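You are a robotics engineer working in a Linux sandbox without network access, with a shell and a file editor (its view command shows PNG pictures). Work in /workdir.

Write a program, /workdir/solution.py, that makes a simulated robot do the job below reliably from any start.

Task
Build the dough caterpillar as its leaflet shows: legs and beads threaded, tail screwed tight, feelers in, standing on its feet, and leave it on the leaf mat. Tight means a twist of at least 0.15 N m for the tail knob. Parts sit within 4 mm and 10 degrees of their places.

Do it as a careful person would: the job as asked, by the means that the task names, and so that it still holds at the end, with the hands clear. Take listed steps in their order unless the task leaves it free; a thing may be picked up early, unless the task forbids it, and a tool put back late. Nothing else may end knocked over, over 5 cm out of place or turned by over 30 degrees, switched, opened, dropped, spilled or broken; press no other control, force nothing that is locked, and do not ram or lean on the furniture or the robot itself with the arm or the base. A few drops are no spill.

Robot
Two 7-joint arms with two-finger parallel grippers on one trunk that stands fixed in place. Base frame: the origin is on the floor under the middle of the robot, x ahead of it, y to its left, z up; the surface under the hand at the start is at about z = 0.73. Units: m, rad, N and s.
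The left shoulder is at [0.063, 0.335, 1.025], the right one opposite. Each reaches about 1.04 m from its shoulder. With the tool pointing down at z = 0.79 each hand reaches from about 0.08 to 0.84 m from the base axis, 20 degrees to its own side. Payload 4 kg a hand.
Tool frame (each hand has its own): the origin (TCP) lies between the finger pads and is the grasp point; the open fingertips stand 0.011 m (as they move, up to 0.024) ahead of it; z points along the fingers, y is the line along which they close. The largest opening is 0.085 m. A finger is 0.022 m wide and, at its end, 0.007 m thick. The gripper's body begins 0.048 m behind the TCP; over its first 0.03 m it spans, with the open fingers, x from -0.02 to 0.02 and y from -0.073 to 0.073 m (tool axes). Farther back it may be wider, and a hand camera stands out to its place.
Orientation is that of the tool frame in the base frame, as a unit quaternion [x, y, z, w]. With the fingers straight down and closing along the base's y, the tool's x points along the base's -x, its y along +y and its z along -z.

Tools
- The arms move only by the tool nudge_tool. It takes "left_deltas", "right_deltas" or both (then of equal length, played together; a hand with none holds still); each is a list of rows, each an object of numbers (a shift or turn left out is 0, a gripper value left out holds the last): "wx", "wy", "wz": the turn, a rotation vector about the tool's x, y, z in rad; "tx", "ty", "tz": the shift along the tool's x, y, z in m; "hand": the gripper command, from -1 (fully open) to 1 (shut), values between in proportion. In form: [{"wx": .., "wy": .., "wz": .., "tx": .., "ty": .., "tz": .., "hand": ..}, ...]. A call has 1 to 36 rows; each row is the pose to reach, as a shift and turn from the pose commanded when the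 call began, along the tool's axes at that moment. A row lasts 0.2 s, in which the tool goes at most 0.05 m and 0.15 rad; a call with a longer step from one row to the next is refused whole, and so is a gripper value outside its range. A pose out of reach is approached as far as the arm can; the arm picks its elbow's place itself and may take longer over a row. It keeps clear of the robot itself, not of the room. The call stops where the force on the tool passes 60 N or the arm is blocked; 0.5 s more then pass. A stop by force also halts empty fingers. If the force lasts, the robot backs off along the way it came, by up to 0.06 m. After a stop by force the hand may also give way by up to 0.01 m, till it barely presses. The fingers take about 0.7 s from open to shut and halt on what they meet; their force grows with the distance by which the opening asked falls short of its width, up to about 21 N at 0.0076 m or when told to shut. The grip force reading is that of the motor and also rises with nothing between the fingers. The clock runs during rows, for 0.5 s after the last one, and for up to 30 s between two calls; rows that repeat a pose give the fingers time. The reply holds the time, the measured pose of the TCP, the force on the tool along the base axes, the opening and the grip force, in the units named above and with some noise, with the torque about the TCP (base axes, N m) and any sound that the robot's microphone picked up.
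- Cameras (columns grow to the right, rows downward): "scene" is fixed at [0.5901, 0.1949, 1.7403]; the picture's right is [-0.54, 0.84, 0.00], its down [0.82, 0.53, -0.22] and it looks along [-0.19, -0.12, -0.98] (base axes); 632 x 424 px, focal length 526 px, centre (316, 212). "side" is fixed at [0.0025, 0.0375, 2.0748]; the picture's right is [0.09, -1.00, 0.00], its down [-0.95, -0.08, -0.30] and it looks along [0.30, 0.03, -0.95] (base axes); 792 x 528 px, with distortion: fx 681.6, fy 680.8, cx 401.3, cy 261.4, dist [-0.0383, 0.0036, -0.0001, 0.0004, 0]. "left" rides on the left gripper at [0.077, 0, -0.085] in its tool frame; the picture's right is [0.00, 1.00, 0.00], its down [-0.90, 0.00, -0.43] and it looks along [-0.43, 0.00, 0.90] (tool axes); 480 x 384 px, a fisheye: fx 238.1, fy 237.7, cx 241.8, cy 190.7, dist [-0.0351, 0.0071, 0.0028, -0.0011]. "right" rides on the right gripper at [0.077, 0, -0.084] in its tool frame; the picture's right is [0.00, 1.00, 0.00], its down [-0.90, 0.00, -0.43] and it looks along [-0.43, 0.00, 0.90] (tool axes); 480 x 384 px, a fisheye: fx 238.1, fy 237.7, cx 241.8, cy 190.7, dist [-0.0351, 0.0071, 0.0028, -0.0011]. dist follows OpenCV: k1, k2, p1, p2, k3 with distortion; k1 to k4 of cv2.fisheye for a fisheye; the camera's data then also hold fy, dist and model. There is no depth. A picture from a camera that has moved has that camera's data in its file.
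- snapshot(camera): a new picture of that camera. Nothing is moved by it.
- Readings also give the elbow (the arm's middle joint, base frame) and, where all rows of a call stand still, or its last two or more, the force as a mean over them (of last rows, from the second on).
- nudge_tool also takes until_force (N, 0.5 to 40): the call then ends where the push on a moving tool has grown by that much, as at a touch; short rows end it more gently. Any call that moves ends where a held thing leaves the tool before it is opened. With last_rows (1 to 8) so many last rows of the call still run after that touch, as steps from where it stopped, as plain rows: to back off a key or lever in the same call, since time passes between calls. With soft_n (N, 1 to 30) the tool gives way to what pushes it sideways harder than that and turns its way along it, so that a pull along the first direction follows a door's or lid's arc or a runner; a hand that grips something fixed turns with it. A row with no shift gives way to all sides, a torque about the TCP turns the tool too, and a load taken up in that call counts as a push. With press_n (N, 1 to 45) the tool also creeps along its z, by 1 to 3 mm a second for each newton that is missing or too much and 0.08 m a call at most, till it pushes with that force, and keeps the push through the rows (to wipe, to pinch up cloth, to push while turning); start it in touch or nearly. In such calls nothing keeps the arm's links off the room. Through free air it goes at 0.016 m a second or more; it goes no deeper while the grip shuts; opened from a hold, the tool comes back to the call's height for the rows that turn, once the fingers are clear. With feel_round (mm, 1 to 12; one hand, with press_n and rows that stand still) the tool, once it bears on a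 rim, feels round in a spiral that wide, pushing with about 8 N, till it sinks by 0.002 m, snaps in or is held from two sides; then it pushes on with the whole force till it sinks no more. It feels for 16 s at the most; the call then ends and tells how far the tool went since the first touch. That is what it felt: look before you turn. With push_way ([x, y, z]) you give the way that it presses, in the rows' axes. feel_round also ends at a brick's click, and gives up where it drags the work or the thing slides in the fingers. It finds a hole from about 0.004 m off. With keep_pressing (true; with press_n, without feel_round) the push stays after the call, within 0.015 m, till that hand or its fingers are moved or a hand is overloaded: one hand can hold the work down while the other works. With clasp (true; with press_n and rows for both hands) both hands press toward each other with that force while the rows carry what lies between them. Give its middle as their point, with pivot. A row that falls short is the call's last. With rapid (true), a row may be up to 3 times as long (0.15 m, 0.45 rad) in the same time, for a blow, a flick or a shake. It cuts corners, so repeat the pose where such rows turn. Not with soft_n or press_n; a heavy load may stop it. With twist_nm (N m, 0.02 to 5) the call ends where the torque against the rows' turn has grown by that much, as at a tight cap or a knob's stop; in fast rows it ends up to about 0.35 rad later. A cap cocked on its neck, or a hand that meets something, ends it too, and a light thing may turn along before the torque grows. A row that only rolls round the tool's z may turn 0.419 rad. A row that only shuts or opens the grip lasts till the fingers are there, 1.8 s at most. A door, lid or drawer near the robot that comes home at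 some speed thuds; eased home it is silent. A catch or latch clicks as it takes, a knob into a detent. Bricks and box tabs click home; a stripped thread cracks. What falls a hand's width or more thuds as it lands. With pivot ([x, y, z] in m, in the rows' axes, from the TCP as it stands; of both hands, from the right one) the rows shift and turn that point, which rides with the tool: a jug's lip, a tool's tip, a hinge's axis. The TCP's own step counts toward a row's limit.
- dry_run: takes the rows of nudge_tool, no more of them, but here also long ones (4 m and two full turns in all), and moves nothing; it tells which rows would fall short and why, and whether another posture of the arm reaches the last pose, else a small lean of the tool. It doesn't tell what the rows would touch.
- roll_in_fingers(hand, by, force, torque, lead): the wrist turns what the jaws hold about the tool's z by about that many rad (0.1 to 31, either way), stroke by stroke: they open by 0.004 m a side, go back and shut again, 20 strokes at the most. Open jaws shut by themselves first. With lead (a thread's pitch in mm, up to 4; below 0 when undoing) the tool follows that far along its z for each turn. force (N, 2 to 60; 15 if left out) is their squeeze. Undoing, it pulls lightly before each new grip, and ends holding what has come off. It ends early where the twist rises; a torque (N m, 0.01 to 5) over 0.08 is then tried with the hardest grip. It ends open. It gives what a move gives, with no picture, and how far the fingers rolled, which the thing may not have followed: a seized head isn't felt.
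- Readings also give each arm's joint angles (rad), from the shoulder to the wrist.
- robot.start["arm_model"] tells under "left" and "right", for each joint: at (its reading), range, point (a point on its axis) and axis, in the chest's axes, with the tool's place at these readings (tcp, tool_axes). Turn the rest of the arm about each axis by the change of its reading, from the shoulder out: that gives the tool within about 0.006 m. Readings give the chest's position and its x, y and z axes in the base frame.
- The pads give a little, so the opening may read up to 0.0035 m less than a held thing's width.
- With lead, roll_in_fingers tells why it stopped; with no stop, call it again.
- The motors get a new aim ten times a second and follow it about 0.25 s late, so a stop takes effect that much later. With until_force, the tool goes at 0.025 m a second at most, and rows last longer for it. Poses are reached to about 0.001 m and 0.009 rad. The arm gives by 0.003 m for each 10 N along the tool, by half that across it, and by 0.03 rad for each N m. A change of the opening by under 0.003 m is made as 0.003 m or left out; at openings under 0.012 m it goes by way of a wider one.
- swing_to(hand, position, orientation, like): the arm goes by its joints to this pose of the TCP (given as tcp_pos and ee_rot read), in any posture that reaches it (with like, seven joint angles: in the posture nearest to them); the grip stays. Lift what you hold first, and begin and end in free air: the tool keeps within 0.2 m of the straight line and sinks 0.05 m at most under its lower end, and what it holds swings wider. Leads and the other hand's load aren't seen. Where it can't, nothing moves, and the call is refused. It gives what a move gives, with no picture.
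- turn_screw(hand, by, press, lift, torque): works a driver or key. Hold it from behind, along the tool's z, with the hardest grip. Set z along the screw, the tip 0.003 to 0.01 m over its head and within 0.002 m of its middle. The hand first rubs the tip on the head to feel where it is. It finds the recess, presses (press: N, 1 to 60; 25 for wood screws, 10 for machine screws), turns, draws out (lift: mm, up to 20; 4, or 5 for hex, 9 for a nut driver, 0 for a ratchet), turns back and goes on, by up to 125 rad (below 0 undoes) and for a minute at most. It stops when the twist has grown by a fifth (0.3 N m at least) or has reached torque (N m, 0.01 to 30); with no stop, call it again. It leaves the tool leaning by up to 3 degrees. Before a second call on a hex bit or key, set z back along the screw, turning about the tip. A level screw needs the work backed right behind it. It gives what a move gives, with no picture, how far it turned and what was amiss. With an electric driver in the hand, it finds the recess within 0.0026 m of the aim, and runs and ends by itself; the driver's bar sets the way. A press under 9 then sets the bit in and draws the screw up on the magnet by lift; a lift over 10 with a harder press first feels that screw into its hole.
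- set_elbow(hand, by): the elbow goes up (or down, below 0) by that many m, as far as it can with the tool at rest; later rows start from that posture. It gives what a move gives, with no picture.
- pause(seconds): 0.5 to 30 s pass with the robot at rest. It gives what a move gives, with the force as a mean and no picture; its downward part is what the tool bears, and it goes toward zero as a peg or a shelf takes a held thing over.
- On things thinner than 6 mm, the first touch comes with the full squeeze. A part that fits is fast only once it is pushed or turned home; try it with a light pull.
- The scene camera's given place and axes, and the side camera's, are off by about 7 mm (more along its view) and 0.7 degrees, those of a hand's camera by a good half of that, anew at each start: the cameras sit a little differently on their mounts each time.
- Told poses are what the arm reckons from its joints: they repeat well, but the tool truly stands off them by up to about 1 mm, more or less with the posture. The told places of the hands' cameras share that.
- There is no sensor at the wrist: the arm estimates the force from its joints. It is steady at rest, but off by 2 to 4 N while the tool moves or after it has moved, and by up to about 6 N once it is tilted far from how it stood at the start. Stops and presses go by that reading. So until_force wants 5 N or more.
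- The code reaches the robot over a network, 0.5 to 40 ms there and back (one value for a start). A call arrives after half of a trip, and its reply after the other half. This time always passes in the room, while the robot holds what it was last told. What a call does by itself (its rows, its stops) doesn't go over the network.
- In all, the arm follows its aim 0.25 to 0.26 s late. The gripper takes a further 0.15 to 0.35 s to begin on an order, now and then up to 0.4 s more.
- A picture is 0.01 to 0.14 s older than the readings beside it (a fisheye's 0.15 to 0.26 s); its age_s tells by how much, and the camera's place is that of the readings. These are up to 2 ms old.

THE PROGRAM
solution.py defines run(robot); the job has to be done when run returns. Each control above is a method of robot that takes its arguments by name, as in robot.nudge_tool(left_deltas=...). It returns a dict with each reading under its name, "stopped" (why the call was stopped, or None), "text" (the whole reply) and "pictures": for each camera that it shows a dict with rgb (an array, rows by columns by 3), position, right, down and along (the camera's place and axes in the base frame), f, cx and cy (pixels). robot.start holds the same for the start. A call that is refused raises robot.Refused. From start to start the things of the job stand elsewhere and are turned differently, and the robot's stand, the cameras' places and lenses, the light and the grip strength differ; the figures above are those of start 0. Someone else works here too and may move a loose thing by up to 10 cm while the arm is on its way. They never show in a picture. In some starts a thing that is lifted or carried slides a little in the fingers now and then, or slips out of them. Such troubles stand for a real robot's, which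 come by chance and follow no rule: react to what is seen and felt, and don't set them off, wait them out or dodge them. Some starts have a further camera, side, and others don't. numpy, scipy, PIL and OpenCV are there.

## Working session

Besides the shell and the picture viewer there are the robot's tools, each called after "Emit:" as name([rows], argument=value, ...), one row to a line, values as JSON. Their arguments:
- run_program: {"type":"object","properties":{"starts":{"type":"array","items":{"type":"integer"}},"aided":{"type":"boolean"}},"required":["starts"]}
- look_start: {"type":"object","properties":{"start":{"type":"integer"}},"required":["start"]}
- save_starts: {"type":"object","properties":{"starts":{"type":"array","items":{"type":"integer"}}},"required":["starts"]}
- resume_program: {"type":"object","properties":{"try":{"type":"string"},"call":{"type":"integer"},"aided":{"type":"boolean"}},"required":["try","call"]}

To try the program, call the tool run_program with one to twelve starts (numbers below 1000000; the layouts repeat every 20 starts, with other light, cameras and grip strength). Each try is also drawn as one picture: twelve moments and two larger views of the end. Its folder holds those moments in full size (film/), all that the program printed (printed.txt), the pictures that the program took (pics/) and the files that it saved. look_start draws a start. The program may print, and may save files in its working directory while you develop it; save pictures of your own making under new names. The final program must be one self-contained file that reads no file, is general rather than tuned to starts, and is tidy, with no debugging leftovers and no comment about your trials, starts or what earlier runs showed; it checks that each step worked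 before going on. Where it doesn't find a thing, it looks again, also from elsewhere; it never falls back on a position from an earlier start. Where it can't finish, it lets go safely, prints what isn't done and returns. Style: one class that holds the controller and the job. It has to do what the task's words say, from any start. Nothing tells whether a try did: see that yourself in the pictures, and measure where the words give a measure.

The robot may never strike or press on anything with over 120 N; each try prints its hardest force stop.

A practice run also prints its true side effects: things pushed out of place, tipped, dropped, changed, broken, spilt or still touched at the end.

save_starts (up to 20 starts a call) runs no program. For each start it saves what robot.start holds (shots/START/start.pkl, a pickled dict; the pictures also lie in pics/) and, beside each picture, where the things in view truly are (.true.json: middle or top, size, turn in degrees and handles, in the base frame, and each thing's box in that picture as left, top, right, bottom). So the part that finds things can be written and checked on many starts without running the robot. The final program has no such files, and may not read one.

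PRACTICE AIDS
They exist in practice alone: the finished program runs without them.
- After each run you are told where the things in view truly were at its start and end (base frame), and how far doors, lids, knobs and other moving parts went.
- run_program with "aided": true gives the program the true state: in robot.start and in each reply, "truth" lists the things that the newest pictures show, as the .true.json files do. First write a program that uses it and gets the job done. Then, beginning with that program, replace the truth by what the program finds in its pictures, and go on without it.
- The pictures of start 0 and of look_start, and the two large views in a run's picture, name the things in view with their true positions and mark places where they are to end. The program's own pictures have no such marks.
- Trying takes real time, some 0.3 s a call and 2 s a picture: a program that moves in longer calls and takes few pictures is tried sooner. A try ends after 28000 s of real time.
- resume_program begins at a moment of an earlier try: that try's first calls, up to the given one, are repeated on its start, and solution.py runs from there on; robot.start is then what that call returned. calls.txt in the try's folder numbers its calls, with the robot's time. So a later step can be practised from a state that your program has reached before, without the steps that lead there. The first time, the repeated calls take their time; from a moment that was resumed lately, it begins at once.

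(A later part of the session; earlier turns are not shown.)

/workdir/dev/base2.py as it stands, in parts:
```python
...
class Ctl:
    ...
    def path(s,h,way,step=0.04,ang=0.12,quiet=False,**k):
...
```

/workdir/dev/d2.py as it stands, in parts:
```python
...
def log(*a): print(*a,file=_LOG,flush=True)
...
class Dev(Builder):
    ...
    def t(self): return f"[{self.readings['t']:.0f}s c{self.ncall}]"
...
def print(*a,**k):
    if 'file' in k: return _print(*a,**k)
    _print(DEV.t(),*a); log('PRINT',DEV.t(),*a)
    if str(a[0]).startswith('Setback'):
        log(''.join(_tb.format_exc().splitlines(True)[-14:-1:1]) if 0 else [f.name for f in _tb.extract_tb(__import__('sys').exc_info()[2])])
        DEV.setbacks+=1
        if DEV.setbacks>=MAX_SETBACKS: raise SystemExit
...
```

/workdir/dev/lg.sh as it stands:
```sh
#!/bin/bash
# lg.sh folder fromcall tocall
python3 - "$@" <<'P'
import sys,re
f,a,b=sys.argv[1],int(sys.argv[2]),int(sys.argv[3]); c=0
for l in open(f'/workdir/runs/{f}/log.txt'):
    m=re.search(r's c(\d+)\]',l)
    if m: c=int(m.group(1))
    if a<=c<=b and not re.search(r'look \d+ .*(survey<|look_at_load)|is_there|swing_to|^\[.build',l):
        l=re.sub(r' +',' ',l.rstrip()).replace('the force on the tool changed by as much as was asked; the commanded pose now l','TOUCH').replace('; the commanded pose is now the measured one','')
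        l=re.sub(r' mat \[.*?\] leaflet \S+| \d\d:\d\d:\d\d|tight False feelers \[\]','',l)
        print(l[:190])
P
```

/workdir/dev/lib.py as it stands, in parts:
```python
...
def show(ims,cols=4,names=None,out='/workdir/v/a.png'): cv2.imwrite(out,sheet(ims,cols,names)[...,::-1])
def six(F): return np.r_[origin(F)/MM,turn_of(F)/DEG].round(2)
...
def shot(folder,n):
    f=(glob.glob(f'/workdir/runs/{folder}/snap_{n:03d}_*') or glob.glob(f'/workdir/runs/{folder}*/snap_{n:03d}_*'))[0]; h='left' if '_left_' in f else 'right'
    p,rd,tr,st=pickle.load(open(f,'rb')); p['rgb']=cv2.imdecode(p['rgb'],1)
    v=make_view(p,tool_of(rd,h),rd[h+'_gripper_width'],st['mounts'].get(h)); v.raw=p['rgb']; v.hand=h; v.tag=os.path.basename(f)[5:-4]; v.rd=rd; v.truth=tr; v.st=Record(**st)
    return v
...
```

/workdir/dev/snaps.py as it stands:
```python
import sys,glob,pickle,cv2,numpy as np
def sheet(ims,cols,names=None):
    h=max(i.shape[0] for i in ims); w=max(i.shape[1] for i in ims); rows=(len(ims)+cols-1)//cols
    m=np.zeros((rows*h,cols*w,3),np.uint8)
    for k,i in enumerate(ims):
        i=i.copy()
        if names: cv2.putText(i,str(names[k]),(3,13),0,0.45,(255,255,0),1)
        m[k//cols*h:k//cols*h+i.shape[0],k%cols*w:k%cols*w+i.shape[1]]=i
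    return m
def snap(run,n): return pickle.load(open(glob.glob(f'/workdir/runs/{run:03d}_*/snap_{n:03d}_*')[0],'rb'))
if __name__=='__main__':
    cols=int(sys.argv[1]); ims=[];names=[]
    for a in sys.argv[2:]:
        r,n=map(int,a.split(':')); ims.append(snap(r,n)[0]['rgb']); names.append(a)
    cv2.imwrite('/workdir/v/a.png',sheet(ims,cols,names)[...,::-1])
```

```bash
cd /workdir; echo 43; dev/lg.sh 056_start43 170 260 | cut -c1-175; echo 54; dev/lg.sh 056_start54 345 372 | cut -c1-175
```

```text
43
 look 34 [303s c173] right fetch<bring
 find_parts orange 1 views: [([496.0, -230.1], 0, 'up')]
 off [304s c174] pick_up<fetch right [ 0.7 -0.4 1.4 -0.1 -0.3 0. ] q [ 0.04 1.07 0.11 1.17 -0.4 1.56 -0.34]
 look 35 [308s c177] right pick_up<fetch
 fit pick_up score 0.92 shift [0.05 0.08 0.08] turn [-0. -0. -0.03] -> [ 496.73 -230.2 749. ]
 force [315s c183] right 0.6 0.0413
 [316s c184] nudge_tool deliver<bring right [0.5026, -0.2344, 0.778] F [1.5, 1.9, -1.6] w 0.0413 ['stopped in row 1 (right hand): the held thing left the tool']
 SOUND [321s c185] heard: thud, thud
 look 37 [326s c190] right deliver<bring
PRINT [326s c190] Setback: the right hand has lost its part.
 off [329s c192] rest<survey right [-0.3 1.1 1.1 -0.1 -0. 0. ] q [ 0.5 0.55 0.15 1.3 -0.81 1.15 -1.65]
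SURVEY [335s c198] count 2 body [490.51 102.08 752.75] 0.2 squared False  next ['setting up the head']
SURVEY [338s c202] count 2 body [490.51 102.08 752.75] 0.2 squared True  next ['threading the legs and beads']
 find_parts orange 2 views: [([432.4, 289.1], 0, 'up')]
 plan orange left cost 6.4 toll 0.0 from [432.36 289.11] heading 150 lean 40 to [ 490.51 102.08 1024.75] heading 0 high
 plan orange right cost 1.6 toll 0.0 from [ 589.07 -100.59] heading 60 lean 40 to [ 490.51 102.08 1024.75] heading 90
 plan orange right cost 1.5 toll 0.0 from [ 484.07 -100.32] heading 90 lean 40 to [ 490.51 102.08 1024.75] heading 90
 plan orange right cost 1.6 toll 0.0 from [ 374.02 -120.04] heading 120 lean 40 to [ 490.51 102.08 1024.75] heading 90
 plan orange left cost 15.4 toll 1.6 from [432.36 289.11] heading 150 lean 40 to [ 374.02 -120.04 823. ] heading -90 high
 plan orange left cost 6.4 toll 0.0 from [432.36 289.11] heading 150 lean 40 to [ 490.51 102.08 1024.75] heading 0 high
 look 42 [360s c206] left fetch<bring
 find_parts orange 1 views: [([432.8, 289.4], 0, 'up')]
 look 43 [364s c210] left pick_up<fetch
 fit pick_up score 0.87 shift [ 0.12 -0.13 0.1 ] turn [-0. -0.01 0.05] -> [433.07 289.07 748.54]
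 force [371s c216] left 0.53 0.0415
PRINT [371s c216] Setback: the left hand doesn't get hold of its part.
 off [376s c218] rest<survey left [12.7 -0.1 15.2 0.1 1. 0.3] q [0.41 0.76 0.33 0.99 0.05 2.05 0.45]
SURVEY [384s c224] count 2 body [490.51 102.08 752.75] 0.2 squared False  next ['setting up the head']
SURVEY [387s c228] count 2 body [490.51 102.08 752.75] 0.2 squared True  next ['threading the legs and beads']
 find_parts orange 2 views: [([431.7, 288.2], 0, 'up')]
 plan orange left cost 9.0 toll 0.0 from [431.72 288.19] heading 60 lean 40 to [ 490.51 102.08 1024.75] heading 0 high
 plan orange right cost 1.6 toll 0.0 from [ 589.07 -100.59] heading 60 lean 40 to [ 490.51 102.08 1024.75] heading 90
 plan orange right cost 1.5 toll 0.0 from [ 484.07 -100.32] heading 90 lean 40 to [ 490.51 102.08 1024.75] heading 90
 plan orange right cost 1.6 toll 0.0 from [ 374.02 -120.04] heading 120 lean 40 to [ 490.51 102.08 1024.75] heading 90
 plan orange left cost 18.9 toll 1.6 from [431.72 288.19] heading 150 lean 40 to [ 374.02 -120.04 823. ] heading -0 high
 plan orange left cost 9.0 toll 0.0 from [431.72 288.19] heading 60 lean 40 to [ 490.51 102.08 1024.75] heading 0 high
 look 48 [413s c233] left fetch<bring
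 find_parts orange 1 views: [([433.2, 288.5], 0, 'up')]
 look 49 [417s c237] left pick_up<fetch
 fit pick_up score 0.91 shift [-0.12 -0.04 0.1 ] turn [-0.01 0. -0.01] -> [432.68 288.27 748.54]
 force [423s c243] left 1.4 0.0408
 ELBOW [428s c244] deliver<bring [0.046, 0.3999, 1.4399]
 held 0.75 [ 0.3 -0. 0.2 -0. -0.1 -0. ] change [ 0. -0. 0.1 -0. -0.1 -0. ] w 0.0408 true-est [ 0.36 0.16 -0.33] tilt 0 yaw 21.0 vs 0
 held 0.75 [ 0.4 -0. 0.3 0. -0.2 0. ] change [ 0. -0. 0. 0. -0.1 0. ] w 0.0408 true-est [ 0.34 -0.12 0.15] tilt 0 yaw 21.0 vs 0
 fit find_top score 0.80 shift [-0.25 -0.31 0.44] turn [-0.06 0.09 -0. ] -> [490.27 101.76 997.19]
 held 0.78 [ 0.4 -0. 0.2 0.1 -0.3 0. ] change [-0. -0. -0. 0. -0.1 0. ] w 0.0408 true-est [ 0.85 -0.5 0.08] tilt 0 yaw 21.0 vs 0
 held 0.77 [ 0.4 -0. 0.2 0.1 -0.4 0. ] change [ 0. -0. -0. 0. -0.1 0. ] w 0.0408 true-est [ 0.56 0.46 -0.19] tilt 0 yaw 21.0 vs 0
 held 0.76 [ 0.4 -0.1 0.2 0.1 -0.5 0. ] change [-0. -0. -0. 0.1 -0.1 0. ] w 0.0408 true-est [ 0.86 -0.43 0.05] tilt 0 yaw 21.0 vs 0
54
SURVEY [560s c345] count 5 body [489.79 98.55 753.19] 1.0 squared True  next ['threading the legs and beads']
 find_parts blue 2 views: [([347.1, 169.6], 0, 'up')]
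 plan blue left cost 1.6 toll 0.0 from [347.09 169.6 ] heading -120 lean 40 to [ 489.79 98.55 1025.19] heading -89
 plan blue left cost 1.6 toll 0.0 from [347.09 169.6 ] heading -120 lean 40 to [ 489.79 98.55 1025.19] heading -89
 look 73 [572s c349] left fetch<bring
 find_parts blue 1 views: [([348.4, 170.5], 0, 'up')]
 look 74 [576s c353] left pick_up<fetch
 fit pick_up score 0.59 shift [-0.34 0.07 0.12] turn [-0. -0. -0.] -> [348.11 171.02 748.76]
 force [582s c359] left 0.77 0.0413
 [584s c360] nudge_tool deliver<bring left [0.3735, 0.1655, 0.8549] F [2.1, -2.0, -1.0] w 0.0406 ['stopped in row 8 (left hand): the held thing left the tool']
 SOUND [584s c360] heard: thud
 look 76 [590s c366] left deliver<bring
PRINT [590s c366] Setback: the left hand has lost its part.
```

```bash
cd /workdir; cat > dev/t67.py <<'E'
exec(open('dev/lib.py').read())
import re
for d in sorted(glob.glob('runs/05[1236]_start*')+glob.glob(f'runs/0{sys.argv[1] if len(sys.argv)>1 else 99}_start*')):
    if not os.path.exists(d+'/log.txt'): continue
    L=open(d+'/log.txt').read().split('\n'); kind=None; folder=d[5:]
    for i,l in enumerate(L):
        m=re.match(r'\s+plan (\w+) (\w+) cost .* lean (\d+) to',l)
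        if m: kind=m[1]; lean=m[3]; high='high' in l
        m=re.match(r'\s+fit pick_up .* -> \[(.*)\]',l)
        if m: at=np.array(m[1].split(),float)
        m=re.match(r'\s+force \[(\d+)s c\d+\] (\w+) ([\d.]+)',l)
        if m: t0=int(m[1]); F=m[3]
        if 'left the tool' in l and 'nudge_tool' in l:
            m=re.match(r'\s+\[(\d+)s c(\d+)\] nudge_tool (\S+) (\w+) \[(.*?)\] F .* w ([\d.]+) .*row (\d+)',l)
            p=np.array(eval(m[5]))*1000; nxt=' '.join(L[i+1:i+5]); lost='Setback' in nxt
            after=''
            if lost:
                for l2 in L[i+1:i+30]:
                    if 'find_parts' in l2: after=l2.strip()[11:150]; break
            print(folder,'c'+m[2],kind,lean,'H' if high else '',m[3][:14],f'dt {int(m[1])-t0} row {m[7]} F {locals().get("F")} w {m[6]} from {at[:2].round()} moved {(p-at).round()}','thud'*('thud' in nxt),'LOST' if lost else 'kept',after)
E
python3 dev/t67.py 2>&1 | cut -c1-250
```

```text
053_start25 c117 blue 40  deliver<bring dt 4 row 17 F 1.47 w 0.0403 from [351. -19.] moved [ 31.  36. 136.]  LOST blue 2 views: [([387.9, 196.1], 0, 'up'), ([350.2, -19.7], 0, 'up'), ([557.7, -391.7], -92, 'LYING')]
053_start25 c223 blue 40  deliver<bring dt 3 row 9 F 1.73 w 0.0384 from [351. -21.] moved [14. 21. 83.]  LOST blue 2 views: [([416.4, -145.0], 0, 'up'), ([321.5, 203.9], 0, 'up'), ([557.8, -392.6], 154, 'LYING')]
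053_start27 c156 orange 40  deliver<bring dt 0 row 1 F 1.5 w 0.0408 from [ 486. -198.] moved [-5. -7. 28.]  LOST orange 2 views: [([486.1, -199.6], 0, 'up'), ([442.2, 314.0], 0, 'up')]
053_start27 c306 red 40  feel_onto_rod< dt 10 row 1 F 1.83 w 0.0408 from [317. -95.] moved [217. 188. 284.]  LOST red 2 views: [([316.6, -95.2], 0, 'up')]
053_start27 c402 red 40  deliver<bring dt 1 row 1 F 2.43 w 0.0405 from [316. -94.] moved [ 7.  4. 28.]  LOST red 2 views: [([315.0, -94.9], 0, 'up')]
053_start27 c429 red 40  grip<grip dt 55 row 1 F 2.43 w 0.0405 from [315. -94.] moved [ 3. -7.  8.]  LOST 
053_start3 c75 leg 0  deliver<put_by dt 7 row 10 F 32.9 w 0.0 from [ 332. -166.] moved [97. 22. 95.]  LOST leg 2 views: [([410.5, -138.5], -70, 'up'), ([469.1, 389.3], 144, 'up'), ([337.6, 124.4], -33, 'up')]
053_start3 c115 leg 0  deliver<put_by dt 3 row 10 F 32.93 w 0.0 from [ 411. -138.] moved [33. 13. 95.]  LOST leg 2 views: [([468.4, 390.0], 144, 'up'), ([418.5, -133.2], -20, 'up'), ([337.6, 125.2], -33, 'up')]
053_start3 c183 leg 40  deliver<bring dt 3 row 12 F 32.67 w 0.0 from [ 590. -100.] moved [-56.  84. 232.] thud LOST leg 2 views: [([469.1, 390.5], 145, 'up'), ([487.2, -17.4], 0, 'up'), ([337.7, 125.7], -33, 'up')]
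053_start3 c355 orange 40  grip<grip dt 62 row 1 F 1.6 w 0.0405 from [ 497. -230.] moved [ 7. -4.  9.]  kept 
053_start3 c401 leg 40  deliver<bring dt 1 row 4 F 33.03 w 0.0 from [488. -16.] moved [-12.  -0.  95.]  LOST leg 2 views: [([482.2, -16.1], 0, 'up'), ([469.1, 389.9], 144, 'up')]
053_start34 c300 blue 40  grip<grip dt 53 row 1 F 1.87 w 0.04 from [325.   5.] moved [ 4. -7.  9.]  LOST blue 2 views: [([324.3, 6.1], 0, 'up'), ([558.2, -390.3], 152, 'LYING')]
053_start34 c434 orange 0  deliver<bring dt 2 row 7 F 2.87 w 0.0393 from [ 542. -272.] moved [-14. 104.  86.]  LOST orange 2 views: [([541.8, -271.6], 0, 'up')]
053_start35 c143 blue 40  grip<grip dt 35 row 1 F 0.93 w 0.0411 from [342. 213.] moved [8. 0. 9.]  LOST blue 2 views: [([340.8, 214.7], 0, 'up'), ([356.8, 9.7], 0, 'up'), ([559.2, -393.5], -26, 'LYING')]
053_start35 c230 orange 40  grip<grip dt 66 row 1 F 2.23 w 0.0408 from [ 489. -233.] moved [ 7. -4.  9.]  kept 
053_start35 c275 leg 0  deliver<put_by dt 2 row 5 F 21.0 w 0.0 from [ 361. -220.] moved [17.  8. 95.]  LOST leg 2 views: [([352.2, 127.8], -33, 'up')]
053_start36 c262 orange 40  grip<grip dt 63 row 1 F 1.83 w 0.0428 from [ 464. -238.] moved [ 7. -0.  9.]  kept 
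053_start37 c138 blue 40  grip<grip dt 38 row 1 F 0.87 w 0.0416 from [321.  10.] moved [-3. -7.  9.]  kept 
053_start38 c175 orange 0  grip<grip dt 120 row 1 F 1.77 w 0.0405 from [433. 305.] moved [ 1. -0. 12.]  kept 
053_start38 c228 orange 40  grip<grip dt 34 row 1 F 0.33 w 0.0424 from [ 462. -236.] moved [ 6. -4.  9.]  LOST orange 2 views: [([461.2, -235.5], 0, 'up'), ([354.3, 82.3], 0, 'up')]
053_start9 c336 blue 40  grip<grip dt 67 row 1 F 1.3 w 0.0357 from [355.   8.] moved [ 1. -8. 10.]  kept 
056_start40 c165 blue 40  grip<grip dt 64 row 1 F 36.8 w 0.0411 from [315. 180.] moved [ 0. -8.  9.]  kept 
056_start40 c255 leg 0  set_down<stand dt 9 row 5 F 36.8 w 0.0 from [376. 315.] moved [ -11. -118.   94.]  LOST leg 2 views: [([327.1, -225.5], -6, 'up'), ([354.0, 207.4], -20, 'up')]
056_start40 c287 leg 0  set_down<stand dt 4 row 4 F 36.57 w 0.0 from [354. 206.] moved [ -6. -57.  94.]  LOST leg 2 views: [([327.4, -225.5], -5, 'up'), ([335.9, 180.8], 1, 'up')]
056_start40 c492 orange 0  grip<grip dt 77 row 1 F 37.07 w 0.0431 from [439. 284.] moved [-1. -1. 12.]  kept 
056_start41 c260 red 40  grip<grip dt 56 row 1 F 38.83 w 0.0437 from [377. -30.] moved [ 0. -8.  9.]  kept 
056_start41 c433 orange 0  deliver<bring dt 2 row 6 F 0.97 w 0.041 from [558. 317.] moved [-16. -51.  86.]  LOST orange 2 views: [([648.4, 243.3], 0, 'up')]
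056_start41 c483 orange 0 H lower<deliver dt 21 row 1 F 1.03 w 0.041 from [649. 243.] moved [-159. -143.  247.]  kept 
056_start41 c639 feeler 0  look_from_both dt 7 row 6 F 19.43 w 0.0091 from [653. 314.] moved [-177. -150.   81.]  LOST feeler 2 views: [([629.9, 358.0], -67, 'up'), ([437.5, 167.9], -1, 'LYING')]
056_start42 c309 red 40  lower<deliver dt 24 row 3 F 0.97 w 0.0413 from [ 356. -121.] moved [135. 214. 145.]  kept 
056_start42 c329 blue 40  grip<grip dt 60 row 1 F 0.97 w 0.0504 from [338. 176.] moved [-7.  0. 10.]  kept 
056_start43 c143 blue 40  deliver<bring dt 0 row 1 F 0.63 w 0.0415 from [373.  -9.] moved [ 7. -4. 29.]  kept 
056_start43 c184 orange 40  deliver<bring dt 1 row 1 F 0.6 w 0.0413 from [ 497. -230.] moved [ 6. -4. 29.] thud LOST orange 2 views: [([432.4, 289.1], 0, 'up')]
056_start43 c355 red 40  deliver<bring dt 0 row 1 F 0.77 w 0.0408 from [318. -75.] moved [ 3. -7. 29.]  kept 
056_start44 c137 blue 40  grip<grip dt 64 row 1 F 27.83 w 0.0415 from [372.  -8.] moved [ 7. -4.  9.]  kept 
056_start44 c142 blue 40  deliver<bring dt 1 row 1 F 1.13 w 0.0415 from [372.  -8.] moved [ 7. -4. 28.]  kept 
056_start44 c298 red 40  look_from_both dt 8 row 5 F 1.3 w 0.0408 from [306. -22.] moved [235. 116. 287.]  kept 
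056_start44 c436 orange 0  deliver<bring dt 2 row 8 F 1.1 w 0.0413 from [ 469. -227.] moved [  7. 122.  86.]  kept 
056_start45 c319 blue 40 H deliver<bring dt 1 row 1 F 1.07 w 0.0413 from [388. 195.] moved [-4. -7. 31.]  kept 
056_start47 c260 red 40  grip<grip dt 57 row 1 F 44.03 w 0.0415 from [317. -95.] moved [ 4. -7.  9.]  LOST red 2 views: [([315.6, -94.6], 0, 'up')]
056_start48 c156 orange 40  deliver<bring dt 1 row 1 F 0.57 w 0.0412 from [ 517. -269.] moved [ 6. -4. 28.]  kept 
056_start51 c157 orange 40  deliver<bring dt 6 row 29 F 1.13 w 0.0411 from [ 483. -260.] moved [  7. 223. 284.] thud LOST orange 2 views: [([466.4, 312.1], 0, 'up'), ([534.6, -61.7], 90, 'LYING')]
056_start51 c340 blue 40  grip<grip dt 53 row 1 F 1.13 w 0.0411 from [334. 205.] moved [3. 7. 9.]  kept 
056_start51 c482 orange 0  feel_onto_rod< dt 11 row 5 F 0.9 w 0.0417 from [466. 312.] moved [  26. -210.  286.]  kept 
056_start54 c360 blue 40  deliver<bring dt 2 row 8 F 0.77 w 0.0406 from [348. 171.] moved [ 25.  -6. 106.] thud LOST blue 2 views: []
```

```bash
cd /workdir; cat > dev/t63.py <<'E'
exec(open('dev/lib.py').read())
vs=[shot('056_start43',35),shot('056_start43',36) if glob.glob('runs/056_start43/snap_036*') else shot('056_start43',37),shot('056_start43',37),shot('056_start54',74),shot('056_start54',75) if glob.glob('runs/056_start54/snap_075*') else shot('056_start54',76),shot('056_start54',76)]
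show([v.raw for v in vs],3,[v.tag for v in vs])
for v in vs: print(v.tag,v.rd['t'],six(v.tool),[(t['name'][:5],[round(c*1000) for c in t['centre']]) for t in v.truth if t['name']=='dough bead'])
E
python3 dev/t63.py; sed -n 183,190p runs/056_start43/calls.txt | cut -c1-200; grep -n "" runs/056_start43/calls.txt | head -3 | cut -c1-200
```

```text
035_right_pick_up-fetch 308.2 [ 503.1  -233.3   757.9  -154.84   41.27   56.1 ] [('dough', [491, 102, 802]), ('dough', [433, 289, 748]), ('dough', [318, -75, 748]), ('dough', [333, 206, 748]), ('dough', [496, -230, 748])]
036_right_look_at_load-look_at_load 324.4 [ 540.2    93.1  1034.   -104.32  103.85   37.9 ] [('dough', [491, 102, 802]), ('dough', [433, 289, 748]), ('dough', [318, -75, 748]), ('dough', [333, 206, 748]), ('dough', [136, 248, 20])]
037_right_deliver-bring 325.5 [ 540.2    93.1  1034.1  -104.32  103.85   37.9 ] [('dough', [491, 102, 802]), ('dough', [433, 289, 748]), ('dough', [318, -75, 748]), ('dough', [333, 206, 748]), ('dough', [136, 248, 20])]
074_left_pick_up-fetch 576.2 [352.3  177.1  757.7  132.53  76.36 -48.36] [('dough', [491, 98, 802]), ('dough', [487, 286, 748]), ('dough', [490, 98, 884]), ('dough', [348, 171, 748]), ('dough', [491, 99, 838])]
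075_left_look_at_load-look_at_load 588.8 [ 439.4   104.9  1034.2   103.27  104.67  -37.55] [('dough', [491, 98, 802]), ('dough', [487, 286, 748]), ('dough', [490, 98, 884]), ('dough', [89, 166, 67]), ('dough', [491, 99, 838])]
076_left_deliver-bring 589.9 [ 439.4   104.9  1034.2   103.36  104.77  -37.43] [('dough', [491, 98, 802]), ('dough', [487, 286, 748]), ('dough', [490, 98, 884]), ('dough', [89, 166, 67]), ('dough', [491, 99, 838])]
183 315.1 s pause
184 315.8 s nudge_tool
185 320.7 s nudge_tool
186 323.4 s nudge_tool
187 324.4 s pause
188 324.4 s snapshot
189 325.5 s pause
190 325.5 s snapshot
1:1 1.3 s nudge_tool
2:2 2.2 s nudge_tool
3:3 7.0 s nudge_tool
```

View /workdir/v/a.png

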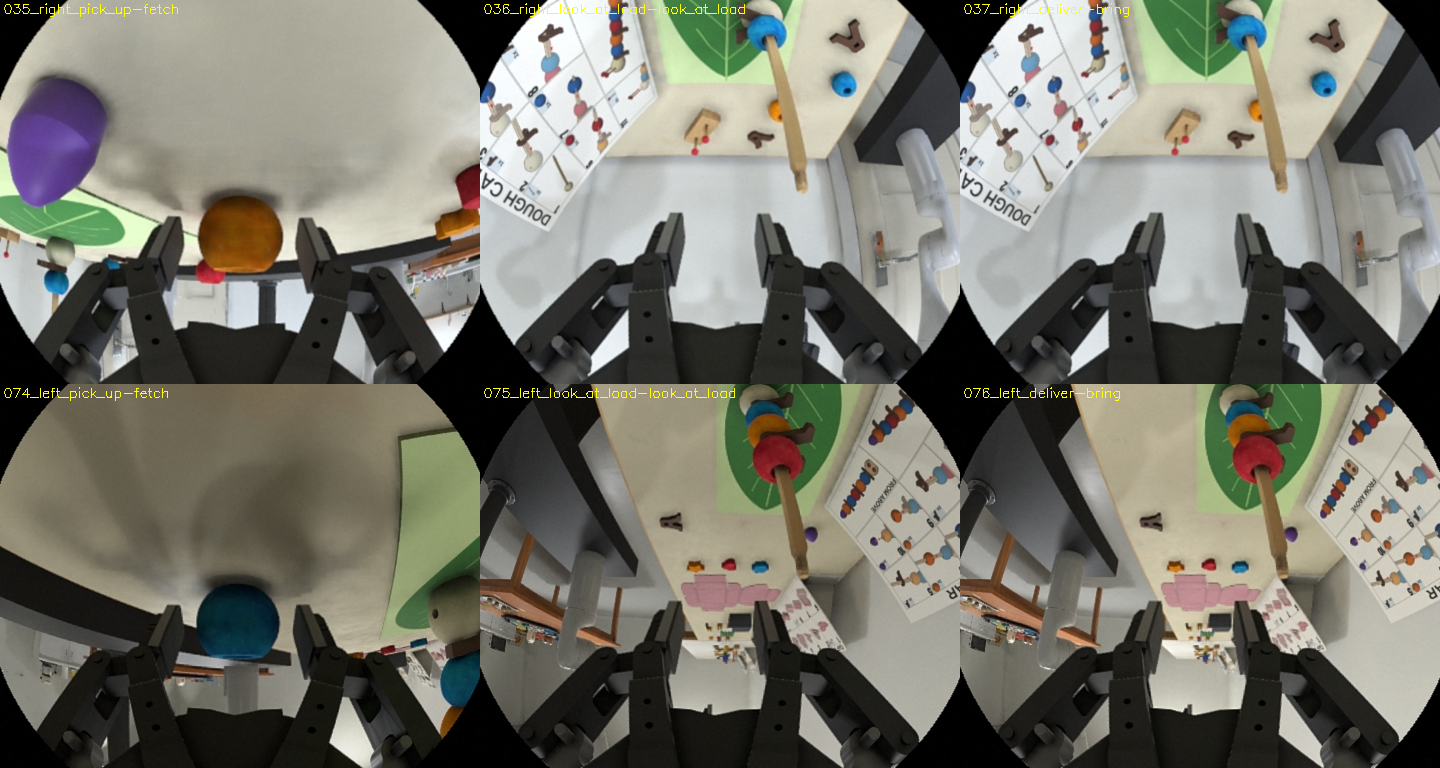

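```bash
cd /workdir; cat dev/x55.py; for d in runs/055_start*; do echo $d; cut -c1-200 $d/printed.txt | head -40; done; ls runs/056_start47 | grep -v -E "snap|state"
```

```text
def run(robot):
    global DEV
    DEV=b=Dev(robot); b.setbacks=0; b.truth=None
    b.survey()
    def true(p):
        t=min((t for t in b.truth if 'centre' in t),key=lambda t:norm(np.array(t['centre'])-origin(p)))
        return t
    n=0
    for kind in ('blue','orange','red'):
        for pose in b.find_loose(kind):
            if pose[1,3]<-0.33: continue
            for ask,grips in ((40,0),(39,0),(40,1)):
                PARTS[kind].squeeze=ask*MM; b.tried=[]
                try:
                    load=b.fetch(errand_to([moved(pose,LIFT*UP)],LIFT,kind,BEAD_GRIPS[grips]),[pose]); h=load.hand
                    r=b.readings; s=f"w {b.opening(h)/MM:.1f} F {r[h+'_finger_force']} push {r[h+'_contact_force']} dz {(b.tool(h)-load.pose@load.grip)[2,3]/MM:.1f}"
                    b.move(h,moved(b.aims[h],0.06*UP),speed=0.15); f=Builder.grip_force(b,h); before=load.held
                    b.look_at_load(load); est=b.tool(h)@load.held; t=true(est)
                    log('##',kind,h,ask,grips,s,f'| up w {b.opening(h)/MM:.1f} F {f:.2f} change',_six(inv(before)@load.held),'true-est',((np.array(t['centre'])-origin(est))/MM).round(1),'tilt',t.get('tilt'))
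                    b.set_down(load,load.pose); b.grip(h,0.064); b.move(h,moved(b.aims[h],0.08*UP))
                except RuntimeError as e: log('## ERR',kind,ask,grips,e); b.rest()
            b.rest()
runs/055_start13
runs/055_start36
runs/055_start37
runs/055_start6
calls.txt
film
film.png
log.txt
pics
printed.txt
solution.py
```

```bash
cd /workdir; cat dev/x54.py; for d in runs/054_start{12,13,34,35,6}; do echo $d; cut -c1-220 $d/printed.txt | head -14; done; dev/lg.sh 056_start47 250 285 | cut -c1-175
```

```text
def run(robot):
    global DEV
    import os
    start=int(os.getcwd().split('start')[-1]) if 'start' in os.getcwd() else -1
    ask=(38.5 if start in (35,27,25,6,34) else 39.2)*MM
    DEV=b=Dev(robot); b.setbacks=0; b.truth=None
    b.survey(); _print('cwd',start,ask)
    def trial(hand,opening):
        if not 0.037<opening<0.042: return Dev.grip(b,hand,opening)
        out=[]
        for k in range(7):
            Builder.grip(b,hand,ask); r=b.readings
            first=f"{r[hand+'_gripper_width']*1000:.1f}/{r[hand+'_finger_force']:.1f}{'!' if r['stopped'] else ''}"
            f=Builder.grip_force(b,hand); out.append(f"{first}>{b.opening(hand)*1000:.1f}/{f:.1f}")
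            Builder.grip(b,hand,0.064)
        log('##',ask,kind,*out); raise KeyError
    Dev.trial=staticmethod(trial); type(b).grip0=Dev.grip
    b.state=None; del b.state
    class D(Dev):
        def grip(self,hand,opening):
            return trial(hand,opening) if 0.037<opening<0.042 else Dev.grip(self,hand,opening)
    b.__class__=D
    for kind in ('blue','orange','red'):
        for pose in b.find_loose(kind):
            if pose[1,3]<-0.33: continue
            try: b.fetch(errand_to([moved(pose,LIFT*UP)],LIFT,kind,BEAD_GRIPS[0]),[pose])
            except KeyError: pass
            except RuntimeError as e: log('ERR',e)
            b.rest()
runs/054_start12
cwd 12 0.039200000000000006
runs/054_start13
cwd 13 0.039200000000000006
runs/054_start34
cwd 34 0.0385
runs/054_start35
cwd 35 0.0385
runs/054_start6
cwd 6 0.0385
SURVEY [420s c250] count 4 body [492.04 103.84 751.76] 2.3 squared True  next ['threading the legs and beads']
 find_parts red 2 views: [([316.1, -95.5], 0, 'up')]
 plan red right cost 1.6 toll 0.0 from [316.15 -95.46] heading 120 lean 40 to [ 492.04 103.84 1023.76] heading 92
 plan red right cost 1.6 toll 0.0 from [316.15 -95.46] heading 120 lean 40 to [ 492.04 103.84 1023.76] heading 92
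 off [429s c251] travel<fetch right [-0.7 0.7 -1.4 -0. -0.1 0.1] q [ 0.4 0.53 0.34 2.12 -0.91 1.11 -0.45]
 look 52 [431s c254] right fetch<bring
 find_parts red 1 views: [([316.5, -94.6], 0, 'up')]
 look 53 [435s c258] right pick_up<fetch
 fit pick_up score 0.83 shift [-0.03 -0.05 0.09] turn [-0. -0. -0.02] -> [316.67 -95.03 748.62]
 [438s c260] nudge_tool grip<grip right [0.3206, -0.1019, 0.7579] F [0.5, 1.7, 0.1] w 0.0415 ['stopped in row 1 (right hand): the held thing left the tool']
 force [442s c264] right 0.03 0.0415
PRINT [442s c264] Setback: the right hand doesn't get hold of its part.
SURVEY [453s c272] count 4 body [492.04 103.84 751.76] 2.3 squared False  next ['setting up the head']
SURVEY [456s c276] count 4 body [492.04 103.84 751.76] 2.3 squared True  next ['threading the legs and beads']
 find_parts red 2 views: [([315.6, -94.6], 0, 'up')]
 plan red right cost 1.8 toll 0.0 from [315.57 -94.57] heading -150 lean 40 to [ 492.04 103.84 1023.76] heading 92
 plan red right cost 1.8 toll 0.0 from [315.57 -94.57] heading -150 lean 40 to [ 492.04 103.84 1023.76] heading 92
 look 58 [470s c280] right fetch<bring
 find_parts red 1 views: [([316.0, -94.7], 0, 'up')]
 look 59 [474s c284] right pick_up<fetch
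 fit pick_up score 0.58 shift [-0. 0.18 0.08] turn [ 0. -0. -0.03] -> [316.2 -94.1 748.55]
```

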